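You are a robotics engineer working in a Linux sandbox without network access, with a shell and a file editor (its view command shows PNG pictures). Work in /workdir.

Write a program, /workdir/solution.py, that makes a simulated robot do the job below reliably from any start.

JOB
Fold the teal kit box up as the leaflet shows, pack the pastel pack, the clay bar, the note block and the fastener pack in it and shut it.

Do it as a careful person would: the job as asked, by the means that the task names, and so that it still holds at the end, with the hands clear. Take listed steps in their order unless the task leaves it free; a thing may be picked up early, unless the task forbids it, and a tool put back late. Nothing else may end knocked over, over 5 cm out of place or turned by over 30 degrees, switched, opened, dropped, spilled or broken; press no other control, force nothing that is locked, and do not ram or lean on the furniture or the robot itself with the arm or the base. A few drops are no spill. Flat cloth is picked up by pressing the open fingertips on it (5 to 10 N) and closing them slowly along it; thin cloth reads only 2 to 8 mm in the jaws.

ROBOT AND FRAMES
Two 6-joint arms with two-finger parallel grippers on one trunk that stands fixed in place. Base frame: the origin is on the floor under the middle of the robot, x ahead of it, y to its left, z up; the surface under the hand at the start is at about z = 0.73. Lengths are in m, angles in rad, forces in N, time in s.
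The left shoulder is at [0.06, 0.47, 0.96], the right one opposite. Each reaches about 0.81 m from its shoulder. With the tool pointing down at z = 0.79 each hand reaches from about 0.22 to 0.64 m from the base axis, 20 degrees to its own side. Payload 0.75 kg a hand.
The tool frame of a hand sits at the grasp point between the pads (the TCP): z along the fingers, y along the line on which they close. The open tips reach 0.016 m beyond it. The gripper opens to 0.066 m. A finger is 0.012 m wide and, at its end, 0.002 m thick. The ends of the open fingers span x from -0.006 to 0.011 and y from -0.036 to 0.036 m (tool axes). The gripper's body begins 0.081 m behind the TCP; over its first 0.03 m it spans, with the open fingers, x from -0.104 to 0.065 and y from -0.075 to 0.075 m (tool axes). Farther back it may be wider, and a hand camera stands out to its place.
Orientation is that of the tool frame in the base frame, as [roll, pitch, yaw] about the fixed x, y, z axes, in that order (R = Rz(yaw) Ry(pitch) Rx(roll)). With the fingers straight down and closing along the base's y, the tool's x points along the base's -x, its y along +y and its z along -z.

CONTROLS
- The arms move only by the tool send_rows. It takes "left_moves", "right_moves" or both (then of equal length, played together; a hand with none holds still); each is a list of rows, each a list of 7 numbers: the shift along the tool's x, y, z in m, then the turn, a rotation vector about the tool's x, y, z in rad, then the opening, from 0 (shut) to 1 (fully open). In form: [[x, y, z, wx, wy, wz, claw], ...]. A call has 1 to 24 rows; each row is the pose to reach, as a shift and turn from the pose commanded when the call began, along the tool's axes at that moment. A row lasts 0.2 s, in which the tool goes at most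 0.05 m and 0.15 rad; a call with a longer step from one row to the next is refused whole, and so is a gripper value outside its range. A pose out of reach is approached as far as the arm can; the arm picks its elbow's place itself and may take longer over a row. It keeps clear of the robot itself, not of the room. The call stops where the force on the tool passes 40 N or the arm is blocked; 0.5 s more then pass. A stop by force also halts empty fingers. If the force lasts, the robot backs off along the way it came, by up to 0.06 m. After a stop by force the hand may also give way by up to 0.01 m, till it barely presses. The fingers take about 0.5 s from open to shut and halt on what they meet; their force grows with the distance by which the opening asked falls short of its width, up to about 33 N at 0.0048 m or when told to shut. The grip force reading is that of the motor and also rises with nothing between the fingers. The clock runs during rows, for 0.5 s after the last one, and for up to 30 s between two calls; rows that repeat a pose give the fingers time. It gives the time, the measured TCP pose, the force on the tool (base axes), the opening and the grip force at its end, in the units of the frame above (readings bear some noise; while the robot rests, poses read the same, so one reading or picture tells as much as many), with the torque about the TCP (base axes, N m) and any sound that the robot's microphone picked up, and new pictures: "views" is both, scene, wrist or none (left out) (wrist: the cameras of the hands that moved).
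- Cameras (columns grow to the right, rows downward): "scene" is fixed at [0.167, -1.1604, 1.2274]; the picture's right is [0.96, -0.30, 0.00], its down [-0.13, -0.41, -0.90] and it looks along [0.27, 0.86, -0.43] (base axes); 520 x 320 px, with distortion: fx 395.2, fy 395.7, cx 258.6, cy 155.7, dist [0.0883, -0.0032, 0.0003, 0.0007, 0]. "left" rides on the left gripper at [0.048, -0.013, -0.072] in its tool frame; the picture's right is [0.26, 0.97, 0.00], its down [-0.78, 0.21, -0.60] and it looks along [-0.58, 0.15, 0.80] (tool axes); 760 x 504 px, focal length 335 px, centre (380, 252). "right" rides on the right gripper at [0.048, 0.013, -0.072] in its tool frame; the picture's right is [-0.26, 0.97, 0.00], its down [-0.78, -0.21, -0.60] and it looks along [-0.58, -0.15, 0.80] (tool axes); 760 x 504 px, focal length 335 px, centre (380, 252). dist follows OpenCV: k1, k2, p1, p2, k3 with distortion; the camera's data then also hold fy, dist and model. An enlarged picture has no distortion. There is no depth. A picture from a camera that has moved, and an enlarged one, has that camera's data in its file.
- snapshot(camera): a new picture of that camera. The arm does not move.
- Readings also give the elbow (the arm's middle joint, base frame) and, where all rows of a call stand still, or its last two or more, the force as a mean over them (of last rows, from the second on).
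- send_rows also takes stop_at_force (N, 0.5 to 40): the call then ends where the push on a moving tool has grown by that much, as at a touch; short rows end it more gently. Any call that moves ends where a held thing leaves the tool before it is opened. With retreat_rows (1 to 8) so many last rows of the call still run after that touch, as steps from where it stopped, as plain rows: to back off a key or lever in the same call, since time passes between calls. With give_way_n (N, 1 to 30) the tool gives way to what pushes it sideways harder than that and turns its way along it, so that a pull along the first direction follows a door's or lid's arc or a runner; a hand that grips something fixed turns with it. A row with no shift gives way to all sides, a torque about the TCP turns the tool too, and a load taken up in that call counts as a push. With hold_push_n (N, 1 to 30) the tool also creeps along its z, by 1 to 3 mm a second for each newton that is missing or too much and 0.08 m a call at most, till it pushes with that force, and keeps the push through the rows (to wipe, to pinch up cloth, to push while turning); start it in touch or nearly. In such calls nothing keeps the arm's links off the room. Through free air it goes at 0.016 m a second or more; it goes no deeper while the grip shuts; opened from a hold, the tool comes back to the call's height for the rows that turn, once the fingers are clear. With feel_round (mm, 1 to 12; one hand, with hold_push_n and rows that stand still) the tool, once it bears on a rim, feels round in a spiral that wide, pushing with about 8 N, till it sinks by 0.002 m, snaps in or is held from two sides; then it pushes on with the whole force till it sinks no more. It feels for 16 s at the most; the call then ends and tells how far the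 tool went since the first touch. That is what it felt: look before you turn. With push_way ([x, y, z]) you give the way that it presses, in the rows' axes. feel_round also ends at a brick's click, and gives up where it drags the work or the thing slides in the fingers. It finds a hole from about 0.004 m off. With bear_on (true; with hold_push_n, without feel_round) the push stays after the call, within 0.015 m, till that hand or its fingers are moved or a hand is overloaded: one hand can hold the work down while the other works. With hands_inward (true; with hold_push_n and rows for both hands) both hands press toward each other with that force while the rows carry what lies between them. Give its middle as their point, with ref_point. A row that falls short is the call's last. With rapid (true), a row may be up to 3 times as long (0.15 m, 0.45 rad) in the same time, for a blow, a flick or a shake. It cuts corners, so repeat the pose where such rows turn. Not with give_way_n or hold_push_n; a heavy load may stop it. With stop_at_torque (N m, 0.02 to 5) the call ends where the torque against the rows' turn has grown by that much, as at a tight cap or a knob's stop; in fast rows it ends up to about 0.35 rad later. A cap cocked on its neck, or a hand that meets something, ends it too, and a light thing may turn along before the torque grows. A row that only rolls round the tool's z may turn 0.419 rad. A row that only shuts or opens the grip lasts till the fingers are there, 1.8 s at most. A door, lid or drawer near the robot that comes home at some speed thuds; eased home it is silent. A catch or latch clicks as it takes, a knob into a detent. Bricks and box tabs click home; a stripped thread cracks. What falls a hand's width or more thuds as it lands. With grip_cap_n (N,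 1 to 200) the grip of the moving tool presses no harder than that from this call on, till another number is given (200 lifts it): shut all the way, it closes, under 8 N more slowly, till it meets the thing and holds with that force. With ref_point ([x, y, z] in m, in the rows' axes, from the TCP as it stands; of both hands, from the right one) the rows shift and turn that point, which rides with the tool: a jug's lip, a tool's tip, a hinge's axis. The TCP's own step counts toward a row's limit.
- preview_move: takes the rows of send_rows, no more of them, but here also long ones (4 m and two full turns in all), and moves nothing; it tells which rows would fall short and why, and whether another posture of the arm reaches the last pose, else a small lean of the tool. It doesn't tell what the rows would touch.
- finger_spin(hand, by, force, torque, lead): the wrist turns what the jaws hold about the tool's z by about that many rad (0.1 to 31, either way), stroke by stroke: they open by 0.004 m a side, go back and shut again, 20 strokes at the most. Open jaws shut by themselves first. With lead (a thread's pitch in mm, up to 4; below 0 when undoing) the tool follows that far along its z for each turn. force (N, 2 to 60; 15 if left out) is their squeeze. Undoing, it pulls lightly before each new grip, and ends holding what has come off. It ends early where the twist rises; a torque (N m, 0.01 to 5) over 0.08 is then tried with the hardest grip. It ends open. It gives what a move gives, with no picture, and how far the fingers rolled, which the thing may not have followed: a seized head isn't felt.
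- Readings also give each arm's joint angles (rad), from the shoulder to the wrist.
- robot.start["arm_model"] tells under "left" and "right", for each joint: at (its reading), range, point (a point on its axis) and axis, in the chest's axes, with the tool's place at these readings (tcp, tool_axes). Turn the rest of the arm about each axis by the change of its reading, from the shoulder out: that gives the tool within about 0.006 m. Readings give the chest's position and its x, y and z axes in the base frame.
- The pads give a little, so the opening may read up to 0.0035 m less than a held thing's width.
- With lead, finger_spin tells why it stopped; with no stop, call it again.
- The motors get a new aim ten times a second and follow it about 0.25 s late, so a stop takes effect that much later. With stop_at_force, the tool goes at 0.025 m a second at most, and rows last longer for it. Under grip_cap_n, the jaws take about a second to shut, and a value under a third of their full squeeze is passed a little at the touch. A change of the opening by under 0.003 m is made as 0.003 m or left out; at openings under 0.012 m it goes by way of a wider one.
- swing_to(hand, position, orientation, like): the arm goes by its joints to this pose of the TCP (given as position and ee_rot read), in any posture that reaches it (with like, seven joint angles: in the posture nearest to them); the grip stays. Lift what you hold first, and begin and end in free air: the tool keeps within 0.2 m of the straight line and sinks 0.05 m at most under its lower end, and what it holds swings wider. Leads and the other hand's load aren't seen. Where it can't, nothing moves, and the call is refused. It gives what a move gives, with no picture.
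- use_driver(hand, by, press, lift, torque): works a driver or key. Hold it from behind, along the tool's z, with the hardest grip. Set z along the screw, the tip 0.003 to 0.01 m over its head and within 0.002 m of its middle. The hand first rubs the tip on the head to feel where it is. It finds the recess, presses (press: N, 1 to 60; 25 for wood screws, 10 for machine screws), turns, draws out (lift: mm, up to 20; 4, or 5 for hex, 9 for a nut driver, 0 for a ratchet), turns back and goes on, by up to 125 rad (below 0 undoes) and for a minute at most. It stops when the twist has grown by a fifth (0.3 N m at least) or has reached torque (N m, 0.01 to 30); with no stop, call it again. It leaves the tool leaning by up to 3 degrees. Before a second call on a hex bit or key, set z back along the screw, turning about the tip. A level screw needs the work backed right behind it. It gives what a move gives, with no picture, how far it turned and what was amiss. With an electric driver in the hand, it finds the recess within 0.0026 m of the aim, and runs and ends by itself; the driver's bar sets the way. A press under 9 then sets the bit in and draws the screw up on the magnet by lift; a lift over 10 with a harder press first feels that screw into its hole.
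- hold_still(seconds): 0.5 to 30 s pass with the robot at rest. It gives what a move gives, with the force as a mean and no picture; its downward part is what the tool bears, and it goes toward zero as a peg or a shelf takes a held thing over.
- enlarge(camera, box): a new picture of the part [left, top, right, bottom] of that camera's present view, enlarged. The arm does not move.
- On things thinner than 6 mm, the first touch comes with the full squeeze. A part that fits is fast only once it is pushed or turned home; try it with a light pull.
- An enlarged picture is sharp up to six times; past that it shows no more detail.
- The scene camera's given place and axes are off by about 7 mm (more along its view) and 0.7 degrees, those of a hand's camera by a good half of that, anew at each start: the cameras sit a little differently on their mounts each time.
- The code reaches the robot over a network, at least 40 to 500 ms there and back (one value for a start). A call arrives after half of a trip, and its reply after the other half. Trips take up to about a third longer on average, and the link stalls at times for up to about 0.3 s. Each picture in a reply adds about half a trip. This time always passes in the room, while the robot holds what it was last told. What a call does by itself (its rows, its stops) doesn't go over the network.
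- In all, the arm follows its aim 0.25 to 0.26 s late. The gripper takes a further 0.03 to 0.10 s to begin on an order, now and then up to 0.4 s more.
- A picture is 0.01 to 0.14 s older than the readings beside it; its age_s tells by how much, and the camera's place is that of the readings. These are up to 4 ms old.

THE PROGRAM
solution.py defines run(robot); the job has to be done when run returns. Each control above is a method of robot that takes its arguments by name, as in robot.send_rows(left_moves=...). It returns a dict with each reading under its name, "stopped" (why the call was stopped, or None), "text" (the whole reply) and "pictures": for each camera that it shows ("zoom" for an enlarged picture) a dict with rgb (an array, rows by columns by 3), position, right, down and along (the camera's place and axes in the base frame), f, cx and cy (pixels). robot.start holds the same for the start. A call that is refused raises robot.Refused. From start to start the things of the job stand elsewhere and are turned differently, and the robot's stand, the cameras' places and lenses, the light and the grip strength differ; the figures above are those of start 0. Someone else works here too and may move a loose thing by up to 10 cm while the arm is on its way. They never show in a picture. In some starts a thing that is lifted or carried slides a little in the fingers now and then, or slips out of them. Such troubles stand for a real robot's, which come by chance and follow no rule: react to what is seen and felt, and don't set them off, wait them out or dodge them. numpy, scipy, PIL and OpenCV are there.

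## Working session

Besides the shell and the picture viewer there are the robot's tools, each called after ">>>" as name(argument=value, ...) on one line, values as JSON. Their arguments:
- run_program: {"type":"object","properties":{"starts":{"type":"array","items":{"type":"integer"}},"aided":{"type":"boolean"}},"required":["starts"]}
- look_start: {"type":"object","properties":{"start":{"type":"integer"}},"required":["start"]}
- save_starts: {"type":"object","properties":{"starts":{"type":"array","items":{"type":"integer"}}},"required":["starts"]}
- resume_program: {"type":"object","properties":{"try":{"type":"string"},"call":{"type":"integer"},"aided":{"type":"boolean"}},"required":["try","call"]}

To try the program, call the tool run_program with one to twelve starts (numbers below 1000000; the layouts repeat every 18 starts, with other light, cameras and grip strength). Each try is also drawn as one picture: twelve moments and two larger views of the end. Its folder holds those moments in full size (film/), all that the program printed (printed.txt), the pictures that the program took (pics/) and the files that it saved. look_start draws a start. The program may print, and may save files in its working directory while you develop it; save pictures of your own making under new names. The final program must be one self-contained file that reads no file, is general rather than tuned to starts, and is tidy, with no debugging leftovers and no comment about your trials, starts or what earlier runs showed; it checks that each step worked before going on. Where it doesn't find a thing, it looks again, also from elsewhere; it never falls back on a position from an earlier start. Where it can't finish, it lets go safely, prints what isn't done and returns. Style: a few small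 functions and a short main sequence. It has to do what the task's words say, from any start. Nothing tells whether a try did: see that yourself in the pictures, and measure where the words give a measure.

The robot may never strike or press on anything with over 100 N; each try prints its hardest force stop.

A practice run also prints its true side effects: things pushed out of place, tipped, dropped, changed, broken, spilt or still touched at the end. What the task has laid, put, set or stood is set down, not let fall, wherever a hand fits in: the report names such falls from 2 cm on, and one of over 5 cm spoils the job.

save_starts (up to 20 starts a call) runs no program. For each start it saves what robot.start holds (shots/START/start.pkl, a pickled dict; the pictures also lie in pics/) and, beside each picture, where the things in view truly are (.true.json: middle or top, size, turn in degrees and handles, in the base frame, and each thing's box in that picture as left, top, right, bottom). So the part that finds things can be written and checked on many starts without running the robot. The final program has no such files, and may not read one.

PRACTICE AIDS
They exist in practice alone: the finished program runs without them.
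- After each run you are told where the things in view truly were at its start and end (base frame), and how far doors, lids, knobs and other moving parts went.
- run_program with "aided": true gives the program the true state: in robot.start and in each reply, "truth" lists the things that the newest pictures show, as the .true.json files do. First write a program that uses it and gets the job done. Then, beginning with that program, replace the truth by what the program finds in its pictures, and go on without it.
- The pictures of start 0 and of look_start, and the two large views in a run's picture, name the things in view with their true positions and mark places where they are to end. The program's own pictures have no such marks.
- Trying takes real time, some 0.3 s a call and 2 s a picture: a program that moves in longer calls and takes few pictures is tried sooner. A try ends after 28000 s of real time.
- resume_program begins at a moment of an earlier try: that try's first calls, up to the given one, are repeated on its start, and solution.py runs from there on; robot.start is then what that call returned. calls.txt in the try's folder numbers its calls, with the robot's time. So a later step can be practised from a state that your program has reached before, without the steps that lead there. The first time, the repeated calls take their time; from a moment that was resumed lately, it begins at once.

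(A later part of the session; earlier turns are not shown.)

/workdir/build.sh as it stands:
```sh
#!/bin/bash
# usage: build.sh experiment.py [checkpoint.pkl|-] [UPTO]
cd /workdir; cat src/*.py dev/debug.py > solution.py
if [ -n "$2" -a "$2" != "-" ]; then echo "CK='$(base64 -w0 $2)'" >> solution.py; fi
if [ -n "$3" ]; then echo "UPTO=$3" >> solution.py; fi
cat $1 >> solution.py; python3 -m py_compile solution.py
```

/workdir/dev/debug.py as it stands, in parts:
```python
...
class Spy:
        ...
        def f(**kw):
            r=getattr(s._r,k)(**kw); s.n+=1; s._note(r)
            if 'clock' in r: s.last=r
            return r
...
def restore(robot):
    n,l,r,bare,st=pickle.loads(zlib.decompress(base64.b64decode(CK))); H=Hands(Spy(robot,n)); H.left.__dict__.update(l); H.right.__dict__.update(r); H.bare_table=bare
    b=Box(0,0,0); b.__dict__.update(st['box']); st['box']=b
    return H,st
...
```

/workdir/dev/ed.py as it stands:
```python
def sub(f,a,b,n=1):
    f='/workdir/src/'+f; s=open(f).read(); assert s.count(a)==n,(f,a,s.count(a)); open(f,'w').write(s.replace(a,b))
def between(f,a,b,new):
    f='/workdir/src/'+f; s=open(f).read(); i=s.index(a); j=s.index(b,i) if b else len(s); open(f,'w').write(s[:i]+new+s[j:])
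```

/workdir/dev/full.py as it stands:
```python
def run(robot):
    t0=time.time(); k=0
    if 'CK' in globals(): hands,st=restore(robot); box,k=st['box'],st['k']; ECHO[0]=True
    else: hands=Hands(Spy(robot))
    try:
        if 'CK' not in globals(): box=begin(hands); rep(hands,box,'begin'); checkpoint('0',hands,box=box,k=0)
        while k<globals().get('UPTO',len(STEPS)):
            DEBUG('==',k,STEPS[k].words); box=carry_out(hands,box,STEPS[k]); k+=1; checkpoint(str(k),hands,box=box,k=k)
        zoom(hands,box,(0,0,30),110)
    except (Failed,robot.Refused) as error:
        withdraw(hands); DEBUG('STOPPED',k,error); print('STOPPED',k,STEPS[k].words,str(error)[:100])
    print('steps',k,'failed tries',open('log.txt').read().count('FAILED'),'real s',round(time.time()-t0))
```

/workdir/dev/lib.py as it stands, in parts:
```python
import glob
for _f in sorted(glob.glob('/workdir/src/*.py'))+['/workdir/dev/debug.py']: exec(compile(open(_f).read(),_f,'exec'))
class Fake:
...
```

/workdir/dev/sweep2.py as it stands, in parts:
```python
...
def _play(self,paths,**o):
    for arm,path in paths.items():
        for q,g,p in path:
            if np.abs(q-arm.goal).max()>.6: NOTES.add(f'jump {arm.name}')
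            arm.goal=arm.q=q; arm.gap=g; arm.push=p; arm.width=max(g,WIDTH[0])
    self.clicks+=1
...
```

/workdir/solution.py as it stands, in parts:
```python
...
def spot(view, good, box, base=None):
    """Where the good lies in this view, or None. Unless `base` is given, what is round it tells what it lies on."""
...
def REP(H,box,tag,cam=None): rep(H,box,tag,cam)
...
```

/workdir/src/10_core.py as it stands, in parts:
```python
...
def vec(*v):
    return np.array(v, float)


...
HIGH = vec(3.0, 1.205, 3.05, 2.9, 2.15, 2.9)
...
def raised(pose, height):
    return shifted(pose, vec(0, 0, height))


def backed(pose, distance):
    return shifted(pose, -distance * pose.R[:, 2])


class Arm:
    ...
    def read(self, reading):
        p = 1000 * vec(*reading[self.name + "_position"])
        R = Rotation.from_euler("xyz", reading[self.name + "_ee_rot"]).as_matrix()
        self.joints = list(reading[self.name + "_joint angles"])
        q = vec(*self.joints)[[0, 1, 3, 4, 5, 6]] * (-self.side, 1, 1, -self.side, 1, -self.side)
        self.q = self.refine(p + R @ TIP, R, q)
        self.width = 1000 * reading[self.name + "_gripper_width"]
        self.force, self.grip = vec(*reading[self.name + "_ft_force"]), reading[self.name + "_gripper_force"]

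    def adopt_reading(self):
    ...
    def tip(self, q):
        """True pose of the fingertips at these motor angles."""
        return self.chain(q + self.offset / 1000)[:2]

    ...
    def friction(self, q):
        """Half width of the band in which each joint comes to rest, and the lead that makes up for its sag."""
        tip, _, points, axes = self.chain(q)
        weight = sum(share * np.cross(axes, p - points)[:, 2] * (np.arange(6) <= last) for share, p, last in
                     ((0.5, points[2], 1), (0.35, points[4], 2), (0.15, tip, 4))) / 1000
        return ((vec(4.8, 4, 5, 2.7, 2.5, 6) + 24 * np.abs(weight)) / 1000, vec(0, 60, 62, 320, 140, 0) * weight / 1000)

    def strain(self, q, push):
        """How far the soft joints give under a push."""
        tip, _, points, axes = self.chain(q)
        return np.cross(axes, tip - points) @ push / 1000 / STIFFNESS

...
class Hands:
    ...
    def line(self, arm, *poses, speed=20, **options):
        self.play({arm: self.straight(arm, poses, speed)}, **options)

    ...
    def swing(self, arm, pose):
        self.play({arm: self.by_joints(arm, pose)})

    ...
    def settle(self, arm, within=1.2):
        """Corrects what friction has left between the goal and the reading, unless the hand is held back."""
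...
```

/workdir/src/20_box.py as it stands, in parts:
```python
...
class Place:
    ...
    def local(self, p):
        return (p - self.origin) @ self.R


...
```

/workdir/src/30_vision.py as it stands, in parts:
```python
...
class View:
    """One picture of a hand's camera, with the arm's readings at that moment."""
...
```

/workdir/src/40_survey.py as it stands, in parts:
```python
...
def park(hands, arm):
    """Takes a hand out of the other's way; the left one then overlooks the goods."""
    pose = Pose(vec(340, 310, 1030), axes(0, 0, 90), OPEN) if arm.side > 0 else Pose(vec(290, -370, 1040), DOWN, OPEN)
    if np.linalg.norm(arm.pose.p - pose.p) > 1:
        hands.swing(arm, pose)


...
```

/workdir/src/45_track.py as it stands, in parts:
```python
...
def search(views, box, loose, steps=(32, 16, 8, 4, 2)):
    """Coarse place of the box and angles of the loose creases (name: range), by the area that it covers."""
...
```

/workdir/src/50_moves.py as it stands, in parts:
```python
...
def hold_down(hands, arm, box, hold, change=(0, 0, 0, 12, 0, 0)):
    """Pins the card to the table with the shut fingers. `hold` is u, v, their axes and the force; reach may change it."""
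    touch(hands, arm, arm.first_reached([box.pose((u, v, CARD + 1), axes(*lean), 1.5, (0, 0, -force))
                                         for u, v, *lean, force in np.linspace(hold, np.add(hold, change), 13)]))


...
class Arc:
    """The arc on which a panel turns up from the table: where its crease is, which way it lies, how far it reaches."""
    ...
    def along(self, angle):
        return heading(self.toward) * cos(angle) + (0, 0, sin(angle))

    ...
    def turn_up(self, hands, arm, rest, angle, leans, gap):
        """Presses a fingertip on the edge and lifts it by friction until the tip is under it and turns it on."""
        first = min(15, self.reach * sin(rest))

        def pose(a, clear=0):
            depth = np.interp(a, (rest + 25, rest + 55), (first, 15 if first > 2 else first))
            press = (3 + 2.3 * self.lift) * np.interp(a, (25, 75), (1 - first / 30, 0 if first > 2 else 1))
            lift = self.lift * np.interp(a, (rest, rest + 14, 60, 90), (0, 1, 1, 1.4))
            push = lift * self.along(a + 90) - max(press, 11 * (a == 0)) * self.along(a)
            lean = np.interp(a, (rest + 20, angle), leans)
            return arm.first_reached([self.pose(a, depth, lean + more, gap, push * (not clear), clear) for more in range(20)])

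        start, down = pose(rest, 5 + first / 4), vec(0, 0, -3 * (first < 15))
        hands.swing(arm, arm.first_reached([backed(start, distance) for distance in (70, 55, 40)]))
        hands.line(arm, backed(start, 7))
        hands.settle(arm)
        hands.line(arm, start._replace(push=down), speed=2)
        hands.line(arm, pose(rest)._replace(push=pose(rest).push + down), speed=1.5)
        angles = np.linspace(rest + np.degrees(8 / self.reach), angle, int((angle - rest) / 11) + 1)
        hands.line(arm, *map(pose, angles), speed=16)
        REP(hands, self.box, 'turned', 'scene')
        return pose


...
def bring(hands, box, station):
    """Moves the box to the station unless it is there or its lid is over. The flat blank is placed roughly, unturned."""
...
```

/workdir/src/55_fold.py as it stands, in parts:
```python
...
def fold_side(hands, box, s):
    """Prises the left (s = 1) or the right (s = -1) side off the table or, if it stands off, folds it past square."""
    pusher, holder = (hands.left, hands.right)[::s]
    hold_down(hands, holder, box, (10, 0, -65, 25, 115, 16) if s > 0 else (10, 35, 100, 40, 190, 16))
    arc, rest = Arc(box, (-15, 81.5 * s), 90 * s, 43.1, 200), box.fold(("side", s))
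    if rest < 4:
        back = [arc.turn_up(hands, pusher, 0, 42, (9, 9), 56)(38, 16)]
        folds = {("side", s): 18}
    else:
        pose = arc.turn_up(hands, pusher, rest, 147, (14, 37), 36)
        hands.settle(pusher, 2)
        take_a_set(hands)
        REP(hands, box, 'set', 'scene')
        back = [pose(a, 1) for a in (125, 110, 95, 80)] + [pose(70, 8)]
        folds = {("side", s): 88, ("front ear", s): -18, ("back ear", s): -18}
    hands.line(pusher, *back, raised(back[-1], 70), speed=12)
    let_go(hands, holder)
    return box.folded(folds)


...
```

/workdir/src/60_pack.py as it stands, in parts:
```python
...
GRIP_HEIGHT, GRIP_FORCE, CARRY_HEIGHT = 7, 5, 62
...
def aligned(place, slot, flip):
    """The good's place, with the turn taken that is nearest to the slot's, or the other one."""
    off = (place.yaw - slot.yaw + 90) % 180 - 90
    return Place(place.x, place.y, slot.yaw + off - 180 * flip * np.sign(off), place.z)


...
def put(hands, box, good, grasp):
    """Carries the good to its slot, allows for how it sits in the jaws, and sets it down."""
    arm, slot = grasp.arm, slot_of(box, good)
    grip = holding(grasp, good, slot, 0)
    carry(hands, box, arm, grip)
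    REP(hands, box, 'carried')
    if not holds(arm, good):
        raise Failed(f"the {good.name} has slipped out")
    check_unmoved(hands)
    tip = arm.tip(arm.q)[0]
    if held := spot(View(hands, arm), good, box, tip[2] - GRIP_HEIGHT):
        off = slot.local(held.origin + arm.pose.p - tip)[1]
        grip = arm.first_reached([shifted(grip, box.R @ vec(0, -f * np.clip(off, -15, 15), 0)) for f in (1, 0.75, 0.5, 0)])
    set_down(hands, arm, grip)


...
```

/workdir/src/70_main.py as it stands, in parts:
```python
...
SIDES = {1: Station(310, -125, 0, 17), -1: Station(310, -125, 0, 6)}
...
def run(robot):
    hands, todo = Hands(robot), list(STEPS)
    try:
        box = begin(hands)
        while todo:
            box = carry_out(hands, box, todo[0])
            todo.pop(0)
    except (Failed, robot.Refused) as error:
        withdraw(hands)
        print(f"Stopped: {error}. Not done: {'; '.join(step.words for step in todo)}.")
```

```bash
cd /workdir && cat > dev/e40.py <<'EOF'
CUR=[None]
def DEBUG_LOG(H,r):
    b=CUR[0]; a=H.right
    if b is None: return
    p,R=a.tip(a.q); y=R[:,1]*np.sign(R[:,1]@b.R@vec(0,-1,0)); f=b.local(p+y*a.width/2); pg,Rg=a.tip(a.goal); g=b.local(pg+y*a.gap/2)
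    if f[2]<40: print(H.robot.n,'finger',f,'goal',g,'F',b.R.T@a.force,'w %.1f'%a.width,'xtilt %.1f yaw %.1f lean %.1f'%(np.degrees(R[2,0]),np.degrees((b.R.T@R)[1,0]),np.degrees(R[2,1])))
def run(robot):
    hands,st=restore(robot); box=st['box']
    box=bring(hands,box,SIDES[-1]); park(hands,hands.right)
    hold_down(hands, hands.left, box, (10, 35, 100, 40, 190, 16)); CUR[0]=box
    for i in range(3):
        arc=Arc(box, (-15, -81.5), -90, 43.1, 200)
        back=arc.turn_up(hands, hands.right, 0, 42, (9, 9), 56)(38, 16)
        CUR[0]=None; hands.line(hands.right,back,raised(back,70),speed=12); CUR[0]=box
        hands.robot.snapshot(camera='scene'); rs=hands.robot.truth['right side']['now']; print('RS',rs)
        if rs>4: break
EOF
./build.sh dev/e40.py runs/077_start22/ck_0.pkl
```

```text
(no output)
```

>>> resume_program(try="077_start22", call=60, aided=true)

```text
start 22: the program ran to its end; ended at 150 s after 43 calls; force stops 0; side effects: kit box is still touched; picture: runs/078_start22/film.png
truly, at the start (base frame, m): teal kit box middle [0.377, -0.14, 0.731], turned -104.0 degrees; pastel pack middle [0.462, 0.193, 0.747], turned -80.0 degrees; teal kit box inside top [0.378, -0.141, 0.733], turned -104.0 degrees; clay bar middle [0.373, 0.178, 0.748], turned -80.0 degrees; note block middle [0.479, 0.092, 0.747], turned -80.0 degrees; fastener pack middle [0.39, 0.077, 0.748], turned -80.0 degrees; teal kit box front wall middle [0.291, -0.119, 0.731], turned to -0.0 degrees (shut 90.0, open 0.0); school goods board middle [0.425, 0.142, 0.734], turned -80.0 degrees; teal kit box left front ear middle [0.314, -0.019, 0.731], turned to -0.0 degrees (shut 90.0, open 0.0); teal kit box left side middle [0.401, -0.04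, 0.731], turned to 0.0 degrees (shut 90.0, open 0.0); teal kit box wall top middle [0.267, -0.113, 0.731], turned to -0.0 degrees (shut 90.0, open 0.0); teal kit box inner wall middle [0.243, -0.107, 0.731], turned to -0.0 degrees (shut 90.0, open 0.0); teal kit box back wall middle [0.462, -0.161, 0.731], turned to -0.0 degrees (shut 90.0, open 0.0); teal kit box left back ear middle [0.486, -0.061, 0.731], turned to 0.0 degrees (shut 90.0, open 0.0); teal kit box right front ear middle [0.264, -0.219, 0.731], turned to -0.0 degrees (shut 90.0, open 0.0); teal kit box right side middle [0.352, -0.24, 0.731], turned to 0.0 degrees (shut 90.0, open 0.0)
truly, at the end (base frame, m): teal kit box middle [0.327, -0.133, 0.731], turned -103.0 degrees; pastel pack middle [0.462, 0.193, 0.747], turned -80.0 degrees; teal kit box inside top [0.329, -0.133, 0.733], turned -103.0 degrees; clay bar middle [0.373, 0.178, 0.748], turned -80.0 degrees; note block middle [0.479, 0.092, 0.747], turned -80.0 degrees; fastener pack middle [0.39, 0.077, 0.748], turned -80.0 degrees; teal kit box left side middle [0.351, -0.032, 0.732], turned to 0.1 degrees (shut 90.0, open 0.0); teal kit box back wall middle [0.413, -0.153, 0.731], turned to 0.1 degrees (shut 90.0, open 0.0); teal kit box left back ear middle [0.436, -0.053, 0.732], turned to 0.2 degrees (shut 90.0, open 0.0); teal kit box front wall middle [0.241, -0.112, 0.732], turned to 0.1 degrees (shut 90.0, open 0.0); teal kit box right side middle [0.304, -0.232, 0.74], turned to 22.8 degrees (shut 90.0, open 0.0); teal kit box left front ear middle [0.263, -0.012, 0.732], turned to 0.0 degrees (shut 90.0, open 0.0); teal kit box wall top middle [0.217, -0.107, 0.732], turned to -0.0 degrees (shut 90.0, open 0.0); teal kit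 box right front ear middle [0.216, -0.211, 0.74], turned to -0.0 degrees (shut 90.0, open 0.0); teal kit box right back ear middle [0.389, -0.252, 0.74], turned to 0.2 degrees (shut 90.0, open 0.0); teal kit box inner wall middle [0.193, -0.101, 0.732], turned to -0.0 degrees (shut 90.0, open 0.0)
truly, parts that move: teal kit box front wall turns from 90 (shut) to 0 (open) degrees: -0 at the start, -0 to 0.1 on the way, 0.1 at the end; teal kit box left front ear turns from 90 (shut) to 0 (open) degrees: -0 at the start, -0 to -0 on the way, 0 at the end; teal kit box left side turns from 90 (shut) to 0 (open) degrees: 0 at the start, 0 to 0.1 on the way, 0.1 at the end; teal kit box wall top turns from 90 (shut) to 0 (open) degrees: -0 at the start, -0 to -0 on the way, -0 at the end; teal kit box inner wall turns from 90 (shut) to 0 (open) degrees: -0 at the start, -0 to -0 on the way, -0 at the end; teal kit box back wall turns from 90 (shut) to 0 (open) degrees: -0 at the start, -0 to 0.1 on the way, 0.1 at the end; teal kit box left back ear turns from 90 (shut) to 0 (open) degrees: 0 at the start, 0 to 0.2 on the way, 0.2 at the end; teal kit box right front ear turns from 90 (shut) to 0 (open) degrees: -0 at the start, -0 to -0 on the way, -0 at the end
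89 finger [ -15.3 -131.6    7.1] goal [ -15.1 -130.7    6.9] F [-1.7 -4.   2.5] w 55.9 xtilt 0.1 yaw 0.3 lean 8.9
90 finger [ -15.6 -131.5   -0.2] goal [ -15.1 -129.6    0.1] F [-2.5 -6.7  8.2] w 56.2 xtilt 0.2 yaw 0.2 lean 8.8
91 finger [ -15.3 -125.     0.5] goal [ -15.1 -124.6   -0. ] F [ -3.1 -18.7   3.1] w 58.5 xtilt -0.0 yaw 0.2 lean 9.0
92 finger [-17.6 -97.8  33.6] goal [ -14.4 -114.4   28.3] F [ 0.2 -2.2 -5.2] w 55.9 xtilt -0.8 yaw -1.1 lean 10.9
RS 3.0
97 finger [ -15.4 -131.3    6.7] goal [ -14.9 -130.7    6.9] F [-3.4 -4.   2.3] w 55.9 xtilt -0.1 yaw -0.2 lean 8.9
98 finger [ -15.9 -131.2   -0.4] goal [ -15.  -129.6    0. ] F [-2.3 -4.3  3.8] w 55.9 xtilt 0.1 yaw -0.1 lean 8.9
99 finger [ -16.2 -125.2    1. ] goal [ -15.  -124.6   -0. ] F [ -2.6 -17.8   3.4] w 58.5 xtilt -0.2 yaw -0.1 lean 9.0
100 finger [ -16.1 -112.8   29.5] goal [ -14.9 -114.5   29. ] F [ -0.1 -11.2  -2.2] w 58.1 xtilt -0.1 yaw -0.3 lean 9.4
RS 22.8
```

```bash
cd /workdir && cat > dev/e41.py <<'EOF'
def fing(a,b,s):
    p,R=a.tip(a.q); y=R[:,1]*np.sign(R[:,1]@b.R@vec(0,s,0)); return b.local(p+y*a.width/2)
def attempt(hands,box,down,press,lean,gap,n,u=-15,top=14,s=-1):
    arm=hands.right if s<0 else hands.left; arc=Arc(box,(u,81.5*s),90*s,43.1,200)
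    def pose(a,f,z,clear=0): return arc.pose(a,0,lean,gap,-f*arc.along(a)+z*arc.along(a+90),clear)
    start=pose(0,0,0,5)
    hands.line(arm,backed(start,7)); hands.settle(arm)
    hands.line(arm,pose(0,0,-down,5),speed=2); z0=fing(arm,box,s)[2]
    hands.line(arm,pose(0,min(press,11+down-3),-down),speed=1.5); f1=fing(arm,box,s)
    hands.line(arm,pose(10,press,3.5),*[pose(top,press,4.6)]*(1+n),speed=16); f2=fing(arm,box,s)
    ok=abs(f2[1])>118
    hands.line(arm,pose(0,0,0,8)._replace(p=pose(0,0,0,8).p+(0,0,8)),speed=10)
    return f"{'OK' if ok else '--'}({z0:.1f} {f1[2]:.1f} v{abs(f1[1])-124.6:.0f} h{f2[2]:.0f})"
def run(robot):
    hands,st=restore(robot); box=st['box']
    box=bring(hands,box,SIDES[-1]); park(hands,hands.right)
    hold_down(hands, hands.left, box, (10, 35, 100, 40, 190, 16))
    hands.swing(hands.right,raised(Arc(box,(-15,-81.5),-90,43.1,200).pose(0,0,9,56,clear=5),70))
    for cfg in CFGS:
        print(cfg,*[attempt(hands,box,*cfg,n) for n in (0,3,8,16)])
        hands.robot.snapshot(camera='scene'); rs=hands.robot.truth['right side']['now']
        if rs>1: print('RS',rs)
CFGS=[(3,13.7,9,56),(7,13.7,9,56),(3,10,9,56),(7,10,9,56),(3,17,9,56),(7,17,9,56),(5,13.7,4.5,56),(5,13.7,18,56),(5,13.7,9,66),(3,13.7,9,56)]
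EOF
./build.sh dev/e41.py runs/077_start22/ck_0.pkl
```

```text
(no output)
```

>>> resume_program(try="077_start22", call=60, aided=true)

```text
start 22: the program ran to its end; ended at 495 s after 320 calls; force stops 0; side effects: kit box is still touched; picture: runs/079_start22/film.png
truly, at the start (base frame, m): teal kit box middle [0.377, -0.14, 0.731], turned -104.0 degrees; pastel pack middle [0.462, 0.193, 0.747], turned -80.0 degrees; teal kit box inside top [0.378, -0.141, 0.733], turned -104.0 degrees; clay bar middle [0.373, 0.178, 0.748], turned -80.0 degrees; note block middle [0.479, 0.092, 0.747], turned -80.0 degrees; fastener pack middle [0.39, 0.077, 0.748], turned -80.0 degrees; teal kit box front wall middle [0.291, -0.119, 0.731], turned to -0.0 degrees (shut 90.0, open 0.0); school goods board middle [0.425, 0.142, 0.734], turned -80.0 degrees; teal kit box left front ear middle [0.314, -0.019, 0.731], turned to -0.0 degrees (shut 90.0, open 0.0); teal kit box left side middle [0.401, -0.04, 0.731], turned to 0.0 degrees (shut 90.0, open 0.0); teal kit box wall top middle [0.267, -0.113, 0.731], turned to -0.0 degrees (shut 90.0, open 0.0); teal kit box inner wall middle [0.243, -0.107, 0.731], turned to -0.0 degrees (shut 90.0, open 0.0); teal kit box back wall middle [0.462, -0.161, 0.731], turned to -0.0 degrees (shut 90.0, open 0.0); teal kit box left back ear middle [0.486, -0.061, 0.731], turned to 0.0 degrees (shut 90.0, open 0.0); teal kit box right front ear middle [0.264, -0.219, 0.731], turned to -0.0 degrees (shut 90.0, open 0.0); teal kit box right side middle [0.352, -0.24, 0.731], turned to 0.0 degrees (shut 90.0, open 0.0)
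truly, at the end (base frame, m): teal kit box middle [0.334, -0.129, 0.731], turned -105.0 degrees; pastel pack middle [0.462, 0.193, 0.747], turned -80.0 degrees; teal kit box inside top [0.336, -0.13, 0.733], turned -105.0 degrees; clay bar middle [0.373, 0.178, 0.748], turned -80.0 degrees; note block middle [0.479, 0.092, 0.747], turned -80.0 degrees; fastener pack middle [0.39, 0.077, 0.748], turned -80.0 degrees; teal kit box right side middle [0.307, -0.227, 0.74], turned to 23.5 degrees (shut 90.0, open 0.0); teal kit box left side middle [0.361, -0.03, 0.732], turned to 0.2 degrees (shut 90.0, open 0.0); teal kit box right front ear middle [0.22, -0.203, 0.74], turned to 0.1 degrees (shut 90.0, open 0.0); teal kit box back wall middle [0.419, -0.153, 0.732], turned to 0.2 degrees (shut 90.0, open 0.0); teal kit box left back ear middle [0.446, -0.053, 0.732], turned to 0.2 degrees (shut 90.0, open 0.0); teal kit box front wall middle [0.249, -0.106, 0.732], turned to 0.1 degrees (shut 90.0, open 0.0); teal kit box right back ear middle [0.392, -0.25, 0.74], turned to 0.1 degrees (shut 90.0, open 0.0); teal kit box left front ear middle [0.274, -0.006, 0.732], turned to -0.0 degrees (shut 90.0, open 0.0); teal kit box wall top middle [0.225, -0.099, 0.732], turned to -0.0 degrees (shut 90.0, open 0.0); teal kit box inner wall middle [0.201, -0.093, 0.732], turned to -0.0 degrees (shut 90.0, open 0.0)
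truly, parts that move: teal kit box front wall turns from 90 (shut) to 0 (open) degrees: -0 at the start, -0 to 0.1 on the way, 0.1 at the end; teal kit box left front ear turns from 90 (shut) to 0 (open) degrees: -0 at the start, -0 to -0 on the way, -0 at the end; teal kit box left side turns from 90 (shut) to 0 (open) degrees: 0 at the start, 0 to 0.2 on the way, 0.2 at the end; teal kit box wall top turns from 90 (shut) to 0 (open) degrees: -0 at the start, -0 to -0 on the way, -0 at the end; teal kit box inner wall turns from 90 (shut) to 0 (open) degrees: -0 at the start, -0 to -0 on the way, -0 at the end; teal kit box back wall turns from 90 (shut) to 0 (open) degrees: -0 at the start, -0 to 0.2 on the way, 0.2 at the end; teal kit box left back ear turns from 90 (shut) to 0 (open) degrees: 0 at the start, 0 to 0.2 on the way, 0.2 at the end; teal kit box right front ear turns from 90 (shut) to 0 (open) degrees: -0 at the start, -0 to 0.2 on the way, 0.1 at the end
(3, 13.7, 9, 56) OK(-0.3 -0.0 v-0 h10) OK(-0.0 0.5 v-0 h9) OK(-0.0 0.3 v-0 h10) --(-0.3 1.4 v-0 h21)
(7, 13.7, 9, 56) OK(-0.4 0.3 v0 h10) OK(-0.2 -0.2 v-0 h10) OK(-0.2 -0.1 v-0 h10) OK(-0.4 0.3 v-1 h11)
(3, 10, 9, 56) --(-0.2 0.6 v-1 h15) --(-0.3 0.2 v-1 h19) --(-0.4 0.4 v-1 h18) --(-0.3 1.1 v-1 h20)
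(7, 10, 9, 56) --(-0.4 -0.3 v8 h17) OK(-0.2 0.1 v-1 h10) OK(-0.2 -0.4 v6 h10) OK(-0.4 -0.3 v-1 h11)
(3, 17, 9, 56) OK(-0.3 0.3 v-1 h12) OK(-0.3 -0.2 v-1 h10) OK(-0.3 -0.3 v-2 h11) OK(-0.3 0.9 v-2 h12)
RS 3.2
(7, 17, 9, 56) OK(-0.2 -0.1 v-3 h11) OK(-0.4 0.5 v-3 h13) --(-0.2 0.3 v-4 h13) --(-0.4 -0.2 v-5 h11)
RS 7.6
(5, 13.7, 4.5, 56) --(-0.4 2.1 v-5 h14) --(-0.6 1.2 v-5 h13) --(-0.2 0.7 v-5 h14) --(-0.3 1.0 v-5 h14)
RS 12.5
(5, 13.7, 18, 56) --(0.0 1.0 v-7 h14) --(0.1 2.0 v-8 h14) --(0.1 2.1 v-8 h15) --(0.1 2.4 v-8 h17)
RS 17.0
(5, 13.7, 9, 66) --(-0.3 1.5 v-8 h15) --(-0.4 2.0 v-8 h17) --(-0.3 1.6 v-9 h16) --(-0.2 1.9 v-10 h17)
RS 21.8
(3, 13.7, 9, 56) --(-0.2 2.9 v-10 h16) --(-0.3 2.6 v-10 h16) --(-0.3 1.9 v-10 h16) --(0.1 3.9 v-10 h19)
RS 23.5
```

```bash
cd /workdir && cat > dev/e41.py <<'EOF'
def fing(a,b,s):
    p,R=a.tip(a.q); y=R[:,1]*np.sign(R[:,1]@b.R@vec(0,s,0)); return b.local(p+y*a.width/2)
SH=[0]
def attempt(hands,box,down,p0,press,lean=9,gap=56,n=1,u=-15,top=13,s=-1):
    arm=hands.right if s<0 else hands.left; arc=Arc(box,(u,(81.5+SH[0])*s),90*s,43.1,200)
    def pose(a,f,z,clear=0): return arc.pose(a,0,lean,gap,-f*arc.along(a)+z*arc.along(a+90),clear)
    start=pose(0,0,0,5)
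    hands.line(arm,backed(start,7)); hands.settle(arm)
    hands.line(arm,pose(0,0,-down,5),speed=2)
    hands.line(arm,pose(0,p0,-down),speed=1.5); f1=fing(arm,box,s)
    hands.line(arm,pose(10,press,3.5),*[pose(top,press,4.6)]*(1+n),speed=16); f2=fing(arm,box,s)
    ok=abs(f2[1])>min(abs(f1[1]),124.6+SH[0])-6; v=abs(f1[1])-124.6
    if -6<v-SH[0]<-1.2: SH[0]=v+.6
    hands.line(arm,pose(0,0,0,8)._replace(p=pose(0,0,0,8).p+(0,0,8)),speed=10)
    return f"{'OK' if ok else '--'}({f1[2]:.1f} v{v:.0f})"
def run(robot):
    hands,st=restore(robot); box=st['box']
    box=bring(hands,box,SIDES[-1]); park(hands,hands.right)
    hold_down(hands, hands.left, box, (10, 35, 100, 40, 190, 21)); print(hands.left.force)
    hands.swing(hands.right,raised(Arc(box,(-15,-81.5),-90,43.1,200).pose(0,0,9,56,clear=5),70))
    for cfg in CFGS:
        print(cfg,*[attempt(hands,box,*cfg) for n in range(4)])
        hands.robot.snapshot(camera='scene'); rs=hands.robot.truth['right side']['now']
        if rs>1: print('RS',rs)
CFGS=[(3,13.7,10),(5,13.7,10),(7,13.7,10),(9,15,10),(7,13.7,8),(9,15,8),(7,13.7,13.7),(3,13.7,13.7)]
EOF
./build.sh dev/e41.py runs/077_start9/ck_0.pkl
```

```text
(no output)
```

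>>> resume_program(try="077_start9", call=60, aided=true)

```text
start 9: the program ran to its end; ended at 381 s after 228 calls; force stops 0; side effects: kit box is still touched; picture: runs/080_start9/film.png
truly, at the start (base frame, m): teal kit box middle [0.325, -0.136, 0.731], turned -95.0 degrees; pastel pack middle [0.431, 0.127, 0.747], turned -98.0 degrees; teal kit box inside top [0.327, -0.136, 0.733], turned -95.0 degrees; clay bar middle [0.342, 0.139, 0.748], turned -98.0 degrees; note block middle [0.417, 0.025, 0.747], turned -98.0 degrees; fastener pack middle [0.328, 0.037, 0.748], turned -98.0 degrees; school goods board middle [0.38, 0.088, 0.734], turned -98.0 degrees; teal kit box back wall middle [0.413, -0.143, 0.731], turned to -0.0 degrees (shut 90.0, open 0.0); teal kit box front wall middle [0.237, -0.129, 0.731], turned to -0.0 degrees (shut 90.0, open 0.0); teal kit box left side middle [0.333, -0.033, 0.731], turned to 0.0 degrees (shut 90.0, open 0.0); teal kit box right side middle [0.317, -0.239, 0.731], turned to 0.0 degrees (shut 90.0, open 0.0); teal kit box left back ear middle [0.421, -0.04, 0.731], turned to 0.0 degrees (shut 90.0, open 0.0); teal kit box left front ear middle [0.243, -0.026, 0.731], turned to -0.0 degrees (shut 90.0, open 0.0); teal kit box right back ear middle [0.404, -0.245, 0.731], turned to 0.0 degrees (shut 90.0, open 0.0); teal kit box right front ear middle [0.227, -0.231, 0.731], turned to -0.0 degrees (shut 90.0, open 0.0); teal kit box lid middle [0.496, -0.15, 0.731], turned to -0.0 degrees (shut 90.0, open 0.0)
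truly, at the end (base frame, m): teal kit box middle [0.33, -0.131, 0.731], turned -97.0 degrees; pastel pack middle [0.431, 0.127, 0.747], turned -98.0 degrees; teal kit box inside top [0.332, -0.131, 0.733], turned -97.0 degrees; clay bar middle [0.341, 0.14, 0.748], turned -98.0 degrees; note block middle [0.416, 0.025, 0.747], turned -98.0 degrees; fastener pack middle [0.329, 0.041, 0.748], turned -101.0 degrees; teal kit box right side middle [0.318, -0.233, 0.731], turned to 0.0 degrees (shut 90.0, open 0.0); teal kit box left side middle [0.343, -0.028, 0.732], turned to 0.2 degrees (shut 90.0, open 0.0); teal kit box right front ear middle [0.228, -0.222, 0.732], turned to 0.0 degrees (shut 90.0, open 0.0); teal kit box back wall middle [0.418, -0.142, 0.732], turned to 0.2 degrees (shut 90.0, open 0.0); teal kit box left back ear middle [0.43, -0.039, 0.732], turned to 0.1 degrees (shut 90.0, open 0.0); teal kit box right back ear middle [0.405, -0.244, 0.732], turned to 0.2 degrees (shut 90.0, open 0.0); teal kit box front wall middle [0.243, -0.12, 0.732], turned to 0.0 degrees (shut 90.0, open 0.0); teal kit box left front ear middle [0.253, -0.018, 0.732], turned to 0.0 degrees (shut 90.0, open 0.0); teal kit box wall top middle [0.218, -0.117, 0.732], turned to -0.0 degrees (shut 90.0, open 0.0); teal kit box inner wall middle [0.194, -0.114, 0.732], turned to -0.0 degrees (shut 90.0, open 0.0)
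truly, parts that move: teal kit box back wall turns from 90 (shut) to 0 (open) degrees: -0 at the start, -0 to 0.2 on the way, 0.2 at the end; teal kit box front wall turns from 90 (shut) to 0 (open) degrees: -0 at the start, -0 to -0 on the way, 0 at the end; teal kit box left side turns from 90 (shut) to 0 (open) degrees: 0 at the start, 0 to 0.2 on the way, 0.2 at the end; teal kit box right side turns from 90 (shut) to 0 (open) degrees: 0 at the start, -0.1 to 13.9 on the way, 0 at the end; teal kit box left back ear turns from 90 (shut) to 0 (open) degrees: 0 at the start, 0 to 0.1 on the way, 0.1 at the end; teal kit box left front ear turns from 90 (shut) to 0 (open) degrees: -0 at the start, -0 to -0 on the way, 0 at the end; teal kit box right back ear turns from 90 (shut) to 0 (open) degrees: 0 at the start, 0 to 0.2 on the way, 0.2 at the end; teal kit box right front ear turns from 90 (shut) to 0 (open) degrees: -0 at the start, -0 to 0.1 on the way, 0 at the end
[-0.8  2.3 34.6]
(3, 13.7, 10) OK(-0.3 v0) --(0.4 v-2) --(0.4 v-3) --(0.2 v-4)
(5, 13.7, 10) OK(0.1 v-4) OK(0.1 v-5) OK(0.3 v-6) OK(-0.3 v-6)
(7, 13.7, 10) OK(-0.5 v-6) OK(-0.3 v-6) OK(-0.6 v-6) OK(-0.3 v-6)
(9, 15, 10) OK(-0.4 v-7) OK(-0.4 v-7) OK(-0.5 v-7) OK(-0.4 v-7)
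(7, 13.7, 8) OK(-0.5 v-7) OK(-0.5 v-7) OK(-0.2 v-7) OK(-0.3 v-7)
(9, 15, 8) OK(-0.5 v-6) OK(-0.7 v-6) OK(-0.7 v-6) OK(-0.3 v-7)
(7, 13.7, 13.7) OK(-0.6 v-6) OK(0.1 v-6) OK(-0.6 v-6) OK(-0.5 v-7)
(3, 13.7, 13.7) OK(0.3 v-6) OK(-0.2 v-7) OK(-0.0 v-6) OK(0.0 v-7)
```

```bash
cd /workdir && cat > /tmp/e3.py <<'EOF'
exec(open('dev/ed.py').read())
sub('50_moves.py','vec(0, 0, -3 * (first < 15))','vec(0, 0, -7 if rest == 0 else -3 * (first < 15))')
sub('50_moves.py','press = (3 + 2.3 * self.lift)','press = (3 + 2.3 * self.lift)')
sub('50_moves.py','max(press, 11 * (a == 0)) * self.along(a)','press * self.along(a)')
sub('55_fold.py','(10, 0, -65, 25, 115, 16) if s > 0 else (10, 35, 100, 40, 190, 16)','(10, 0, -65, 25, 115, 18) if s > 0 else (10, 35, 100, 40, 190, 18)')
s=open('dev/sweep2.py').read()
s=s.replace("            arm.goal=arm.q=q;","            if (q+sum(arm.friction(q))+arm.strain(q,p))[1]>HIGH[1]+.015: NOTES.add(f'shoulder {arm.name}')\n            arm.goal=arm.q=q;")
open('dev/sweep2.py','w').write(s)
EOF
python3 /tmp/e3.py; ./build.sh dev/full.py; grep -n "turn_up(" src/*.py | cut -c1-170; (python3 dev/sweep2.py "range(0,3)" > /tmp/s1.txt 2>&1) & python3 dev/sweep2.py "range(3,6)" > /tmp/s2.txt 2>&1; wait; cut -c1-200 /tmp/s1.txt /tmp/s2.txt; sed -n '/^== 6/,/^== 7/p' runs/077_start19/log.txt | grep -v "checkpoint\|appeared" | cut -c1-175 | head -34
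```

```text
src/50_moves.py:107:    def turn_up(self, hands, arm, rest, angle, leans, gap):
src/55_fold.py:11:        back = [arc.turn_up(hands, pusher, 0, 42, (9, 9), 56)(38, 16)]
src/55_fold.py:14:        pose = arc.turn_up(hands, pusher, rest, 147, (14, 37), 36)
src/55_fold.py:108:    pose = Arc(box, (-66.5, -42), 180, reach, 260, tilt=16).turn_up(hands, hands.right, rest, 96, (2, 15), OPEN)
src/55_fold.py:141:    Arc(box, (-66.5, -42), 180, 45, 200, tilt=16).turn_up(hands, hands.right, box.fold("front"), 84, (8, 22), OPEN)
src/55_fold.py:237:    Arc(box, (66.5, -95), 0, reach, 200).turn_up(hands, arm, rest, 100, (8, 4), 40)
src/55_fold.py:306:        Arc(box, (66.5, -15), 0, reach - 2, 200, tilt=20).turn_up(hands, arm, rest, max(85, rest + 22), (2, 2), OPEN)
(3, 'turn in the right front ear', 'none reached one twist_ear hold_down') 1 ['1/2']
(6, 'lock the front wall', 'jump right') 1 ['1/0']
(10, 'raise the back wall', 'none reached one raise_back turn_up') 1 ['14/1']
(6, 'lock the front wall', 'jump right') 1 ['1/5']
(10, 'raise the back wall', 'none reached one raise_back turn_up') 2 ['3/4', '17/4']
== 6 lock the front wall
  bring 383.8 -135.8 -0.3 to 375 -148.4
  fit16: 382.7 -146.2 3.5  n=298/385
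  bring 382.7 -146.2 3.5 to 375 -137.6
[470] (89, 10, 10): front=91 inner=9 LBE=-15 LFE=90 RFE=90 top=11 box(-2 -1 -1 y-1 t0) |l 23 6 5 e -3 -2 1 F -3 5 18 w1.3 g0 |r -81 -42 76 e -1 -2 -0 F -8 -4 4 w49.9 g0
[472] (89, 30, 13): inner=13 top=31 box(-1 -1 -1 y0 t0) |l 23 6 5 e -3 -2 1 F -2 4 16 w1.0 g0 |r -70 -42 68 e 1 -2 -0 F -7 -3 4 w59.3 g0
[474] (88, 50, 13): top=49 box(-1 -1 -1 y0 t0) |l 23 6 5 e -3 -2 1 F -2 4 16 w1.3 g0 |r -63 -41 57 e -0 -2 -0 F -7 -6 15 w59.3 g0
[476] (86, 68, 13): front=89 inner=9 top=67 box(-1 -1 -1 y0 t0) |l 24 5 4 e -2 -3 0 F -2 5 17 w1.0 g0 |r -60 -41 49 e -1 -2 2 F -12 -10 24 w59.3 g0
   ! 477 stopped in row 3 (right hand): the force on the tool passed its limit at 41 N (the readings are from after the stop); the commande
   ! 480 stopped in row 3 (right hand): the force on the tool passed its limit at 44 N (the readings are from after the stop); the commande
   ! 483 stopped in row 3 (right hand): the force on the tool passed its limit at 43 N (the readings are from after the stop); the commande
  FAILED lock the front wall the right hand is blocked
  fit17: 382.8 -139.6 4.1 front=70 top=-0 inner=-7 LS=88 n=280/339
[500] lock the front wall: front=52 inner=1 LFE=88 LS=83 RFE=88 top=39 box(-3 2 -1 y-0 t0)
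  bring 382.8 -139.6 4.1 to 375 -129.9
  fit18: 380.0 -133.0 3.0  n=285/337
  bring 380.0 -133.0 3.0 to 375 -129.0
[536] (89, 10, 10): front=79 LBE=-10 top=44 box(-2 0 -1 y-0 t0) |l 35 16 4 e -2 -0 -0 F -4 9 25 w1.0 g0 |r -78 -42 75 e 3 -2 -2 F -6 -4 1 w50.2 g0
[538] (89, 30, 13): front=84 inner=4 top=55 box(-2 0 -1 y-0 t0) |l 35 15 4 e -2 -1 -0 F -4 7 26 w0.8 g0 |r -68 -44 66 e 3 -4 -2 F -2 -4 2 w59.8 g0
[540] (88, 50, 13): inner=8 LFE=91 top=68 box(-2 0 -1 y-0 t0) |l 35 15 3 e -2 -1 -1 F -4 7 25 w0.8 g0 |r -62 -44 54 e 1 -5 -4 F -3 -4 5 w59.8 g0
[542] (86, 68, 13): inner=11 LS=87 top=82 box(-2 0 -1 y-0 t0) |l 35 15 3 e -2 -1 -1 F -3 7 25 w0.8 g0 |r -60 -44 43 e -1 -5 -5 F -1 -3 6 w60.3 g1
[544] (86, 85, 13): front=88 inner=30 LFE=94 top=77 box(-2 0 -1 y-0 t0) |l 35 15 3 e -2 -1 -1 F -3 5 25 w0.5 g0 |r -58 -44 33 e -0 -4 -3 F -1 -2 8 w60.3 g2
[546] (88, 96, 17): inner=52 LFE=91 box(-2 0 -1 y-0 t0) |l 35 15 4 e -2 -1 -0 F -2 6 25 w0.5 g0 |r -60 -44 19 e -2 -4 -6 F -1 -2 6 w60.3 g2
[550] squeezed: front=90 inner=111 top=69 box(-2 0 -1 y-0 t0) |l 35 15 4 e -1 -1 -0 F -2 4 26 w0.5 g0 |r -64 -46 6 e -2 -4 -1 F 0 -3 -2 w8.6 g22
   ! 559 heard: click, click
[563] pressed 2: inner=94 LS=89 top=87 box(-1 1 -1 y-1 t0) |l -59 26 48 e 1 1 -3 F -2 5 39 w2.6 g1 |r -64 -45 18 e -2 -3 -2 F 5 3 -6 w8.8 g14
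[565] stroked 2: inner=92 LBE=-12 RFE=90 top=88 box(-2 1 -1 y-1 t0) |l -59 26 47 e 1 1 -4 F -2 4 36 w2.3 g1 |r -63 -45 5 e -1 -3 -2 F -1 -4 25 w9.1 g10
  fit19: 385.5 -131.0 3.2 front=88 top=88 inner=92 LS=90 LBE=-12 n=300/370
[579] lock the front wall: LBE=-7 LFE=90 box(-2 2 0 y-0 t0)
== 7 turn in the left back ear
```

```bash
cd /workdir; for s in 24 26 22; do sed -n '/^== 15/,/^== 16/p' runs/077_start$s/log.txt | grep -v "checkpoint\|appeared" | grep -v "spot.*\[.*-[1-9][0-9]\.[0-9].*\]" | cut -c1-150 | head -17; done
```

```text
== 15 pack the note block
  bring 332.2 -101.4 -3.3 to 329 -100
  spot1 left note block 375.8 71.4 84.3 741.1 [1.9 2. ]
  spot2 right note block 371.8 99.8 83.8 741.1 [2.4 2.5]
  spot3 right note block 372.7 99.3 83.6 741.1 [2.6 3. ]
  FAILED pack the note block the right hand cannot reach [432.  76. 836.]
  fit23: 332.5 -101.3 -3.3  n=336/424
[713] pack the note block:  box(2 -2 -1 y0 t0)
  spot4 left note block 373.2 101.5 83.8 741.1 [1.7 1.1]
  lies note block [  0.8 248.8   6. ] [  8.7 180.9   9. ] [ 48.9 228.7   9. ]
  bring 332.5 -101.3 -3.3 to 329 -100
  spot5 left note block 373.7 101.1 83.7 741.1 [1.8 1.5]
  spot6 left note block 373.0 101.4 83.7 741.1 [0.9 0.9]
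  spot8 left note block 372.8 101.0 83.9 741.1 [0.8 0.8]
[738] gripped:  box(2 -2 -1 y0 t0) |l 31 214 16 e 2 -0 0 F -3 1 2 w37.8 g3
[739] carried:  box(2 -2 -1 y0 t0) |l 28 -33 62 e -0 1 -0 F -9 13 2 w37.8 g3
  spot9 left note block 357.6 -146.4 86.6 786.8 [0.6 0.6]
== 15 pack the note block
  bring 331.7 -98.8 -2.7 to 329 -100
  spot1 left note block 432.0 106.6 6.2 740.7 [1.8 1. ]
  spot2 left note block 431.5 106.6 6.0 740.7 [0.8 0.8]
  spot3 left note block 431.8 106.4 6.1 740.7 [0.8 1. ]
[736] gripped:  box(0 -2 -1 y-0 t0) |l 91 220 17 e 3 0 1 F -4 0 3 w37.6 g5
   ! 737 stopped in row 6 (left hand): the held thing left the tool; the commanded pose is now the measured one
  FAILED pack the note block stopped in row 6 (left hand): the held thing left the tool; the commanded pose is now the measured one
  fit24: 331.8 -99.1 -2.7  n=307/390
[752] pack the note block:  box(0 -2 -1 y-0 t0)
  spot4 left note block 432.9 112.7 8.8 740.7 [1.9 5.3]
  lies note block [ 63.1 260.3   6. ] [ 67.9 190.    9. ] [114.3 242.6   9. ]
  bring 331.8 -99.1 -2.7 to 329 -100
  spot5 left note block 433.0 113.0 8.1 740.7 [1.7 1.3]
  spot6 left note block 432.6 112.6 7.7 740.7 [0.8 0.9]
  spot7 left note block 432.5 112.7 7.5 740.7 [0.8 0.8]
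[777] gripped:  box(0 -2 -1 y-0 t0) |l 91 225 17 e 2 -1 1 F -3 1 2 w37.6 g6
== 15 pack the note block
  bring 330.6 -100.7 -0.2 to 329 -100
  spot1 left note block 475.1 102.3 10.6 740.2 [2.1 1.5]
  spot2 left note block 475.4 101.7 10.2 740.2 [0.7 0.6]
  spot4 left note block 475.5 101.9 10.2 740.2 [0.5 0.6]
[829] gripped:  box(3 -7 -0 y-1 t0) |l 145 210 17 e 2 -2 1 F -1 1 2 w37.6 g6
[831] carried:  box(3 -7 -0 y-1 t0) |l 27 -34 62 e -1 0 0 F -8 13 2 w37.6 g5
  spot5 left note block 358.9 -133.4 77.9 786.4 [-4.3 -2.5]
  fit28: 330.4 -100.9 -0.2  n=342/473
[849] pack the note block:  box(4 -7 -0 y-1 t0)
  spot6 right note block 357.5 -153.9 0.7 734.2 [2.1 0.8]
  lies note block [-0.7 -9.   0. ] [  7.9 -76.3   3. ] [ 46.7 -29.7   3. ]
  bring 330.4 -100.9 -0.2 to 329 -100
  spot8 right note block 357.2 -154.0 0.7 734.2 [2.2 0.9]
  spot9 right note block 357.9 -154.0 0.7 734.2 [1.3 2.2]
  spot10 right note block 357.9 -151.4 0.5 734.2 [ 1.3 -2.3]
[888] gripped: RBE=85 box(6 -9 -0 y1 t0) |r 27 -43 9 e -1 0 -1 F -1 -1 3 w38.0 g3
```

```bash
cd /workdir && cat > /tmp/e4.py <<'EOF'
exec(open('dev/ed.py').read())
sub('60_pack.py','''    if held := spot(View(hands, arm), good, box, tip[2] - GRIP_HEIGHT):
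''','''    held = spot(View(hands, arm), good, box, tip[2] - GRIP_HEIGHT)
    if held and abs(aligned(held, slot, 0).yaw - slot.yaw) < 25:
''')
sub('70_main.py','''            todo.pop(0)
''','''            todo.pop(0)
        park(hands, hands.right)
''')
EOF
python3 /tmp/e4.py; ./build.sh dev/full.py; grep -E "FAILED" runs/06[3-7]_*/log.txt runs/07[67]_*/log.txt | grep -E "pack|moved" | sed 's/log.txt:  FAILED//' | cut -c6-140; echo; python3 - <<'EOF'
import glob,re
for d in sorted(glob.glob('runs/07[67]_start*')+glob.glob('runs/067_start*')):
    for l in open(d+'/log.txt'):
        m=re.search(r'lies (\w+) \w+ \[([^\]]*)\]',l)
        if m:
            v=[float(x) for x in m.group(2).split()]
            if 6<abs(v[1])<60 or 6<abs(v[0])<20: print(d[5:],m.group(1),v,end='; ')
EOF
```

```text
063_start7/ pack the fastener pack the fastener pack has slipped out
064_start3/ fold up the left side the box has been moved
064_start5/ fold up the right side the box has been moved
064_start5/ fold up the right side the box has been moved
064_start5/ fold up the right side the box has been moved
064_start5/ fold up the right side the box has been moved
064_start5/ fold up the right side the box has been moved
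067_start1/ pack the fastener pack the fastener pack is not found
067_start8/ pack the note block the left hand cannot reach [ 357. -142.  740.]
067_start8/ pack the note block the left hand cannot reach [ 357. -141.  740.]
067_start8/ pack the note block the left hand cannot reach [ 357. -142.  740.]
076_start13/ pack the clay bar the clay bar is not in the jaws
076_start16/ pack the clay bar the clay bar has been moved
076_start17/ pack the fastener pack the fastener pack is not in the jaws
077_start11/ pack the note block the note block has been moved
077_start18/ pack the clay bar the clay bar has been moved
077_start20/ pack the note block the note block has been moved
077_start24/ pack the note block the right hand cannot reach [432.  76. 836.]
077_start26/ pack the note block stopped in row 6 (left hand): the held thing left the tool; the commanded pose is now the measured one

077_start11 note [19.1, 268.0, 6.0]; 077_start18 note [-7.7, -0.1, 0.0]; 077_start18 clay [16.3, 142.3, 6.0]; 077_start22 note [-0.7, -9.0, 0.0]; 
```

```bash
cd /workdir && cat > final.sh <<'EOF'
#!/bin/bash
# builds the tidy solution.py from src/
cd /workdir; cat src/*.py | grep -v -E "DEBUG|REP\(" > solution.py; python3 -m py_compile solution.py
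EOF
chmod +x final.sh; ./final.sh; wc solution.py; python3 -m pyflakes solution.py 2>&1 | head; awk 'length>130' solution.py | wc -l; grep -n -i -E "debug|truth|print|open\(|start [0-9]|run [0-9]|trial" solution.py; python3 - <<'EOF'
import ast,re
s=open('/workdir/solution.py').read(); t=ast.parse(s)
names=[n.name for n in ast.walk(t) if isinstance(n,(ast.FunctionDef,ast.ClassDef))]+[x.id for n in t.body if isinstance(n,ast.Assign) for g in n.targets for x in ast.walk(g) if isinstance(x,ast.Name)]
print('unused',[n for n in names if len(re.findall(r'\b'+n+r'\b',s))<2])
print('longest',sorted(((n.end_lineno-n.lineno+1,n.name) for n in ast.walk(t) if isinstance(n,ast.FunctionDef)),reverse=True)[:6])
print('attr grip',len(re.findall(r'\.grip\b',s)),'force',len(re.findall(r'\.force\b',s)))
EOF
```

```text
 1586  9882 74347 solution.py
python3.13: No module named pyflakes
1
1586:        print(f"Stopped: {error}. Not done: {'; '.join(step.words for step in todo)}.")
unused ['run']
longest [(29, 'calibrate'), (24, 'push_ear'), (23, 'slide'), (22, '_panels'), (21, 'turn_up'), (21, 'fit_edges')]
attr grip 2 force 1
```

```bash
cd /workdir && cat > /tmp/e5.py <<'EOF'
exec(open('dev/ed.py').read())
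sub('10_core.py','''        self.force, self.grip = vec(*reading[self.name + "_ft_force"]), reading[self.name + "_gripper_force"]
''','''        DEBUG_READ(self, reading)
''')
open('dev/debug.py','a').write('''def DEBUG_READ(a,r): a.force,a.grip=vec(*r[a.name+"_ft_force"]),r[a.name+"_gripper_force"]
''')
EOF
python3 /tmp/e5.py; ./final.sh; python3 - <<'EOF'
import ast
s=open('/workdir/solution.py').read(); t=ast.parse(s)
for f in ast.walk(t):
    if isinstance(f,ast.FunctionDef):
        st={n.id for n in ast.walk(f) if isinstance(n,ast.Name) and isinstance(n.ctx,ast.Store)}|{a.arg for a in f.args.args}
        ld={n.id for n in ast.walk(f) if isinstance(n,ast.Name) and isinstance(n.ctx,ast.Load)}
        u=st-ld-{'_','self'}
        if u: print(f.name,u)
EOF
awk 'length>130' solution.py; rm -rf old/src_081; cp -r src old/src_081
```

```text
    for top, inner, lean, push in ((40, 42, 28, (3, 0, 0)), (57, 60, 22, (3, 0, -3)), (68, 72, 13, (2, 0, -6)), (78, 82, 2, (1, 0, -7))):
```

```bash
cd /workdir && cat > /tmp/e6.py <<'EOF'
exec(open('dev/ed.py').read())
sub('55_fold.py','''(57, 60, 22, (3, 0, -3)), (68, 72, 13, (2, 0, -6)), (78, 82, 2, (1, 0, -7))):''','''(57, 60, 22, (3, 0, -3)),
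                                   (68, 72, 13, (2, 0, -6)), (78, 82, 2, (1, 0, -7))):''')
EOF
python3 /tmp/e6.py; ./final.sh; rm -rf old/src_081; cp -r src old/src_081; cp solution.py old/solution_081.py; md5sum solution.py
```

```text
5d5edb1acee637cdef23033eb1cbe1bf  solution.py
```

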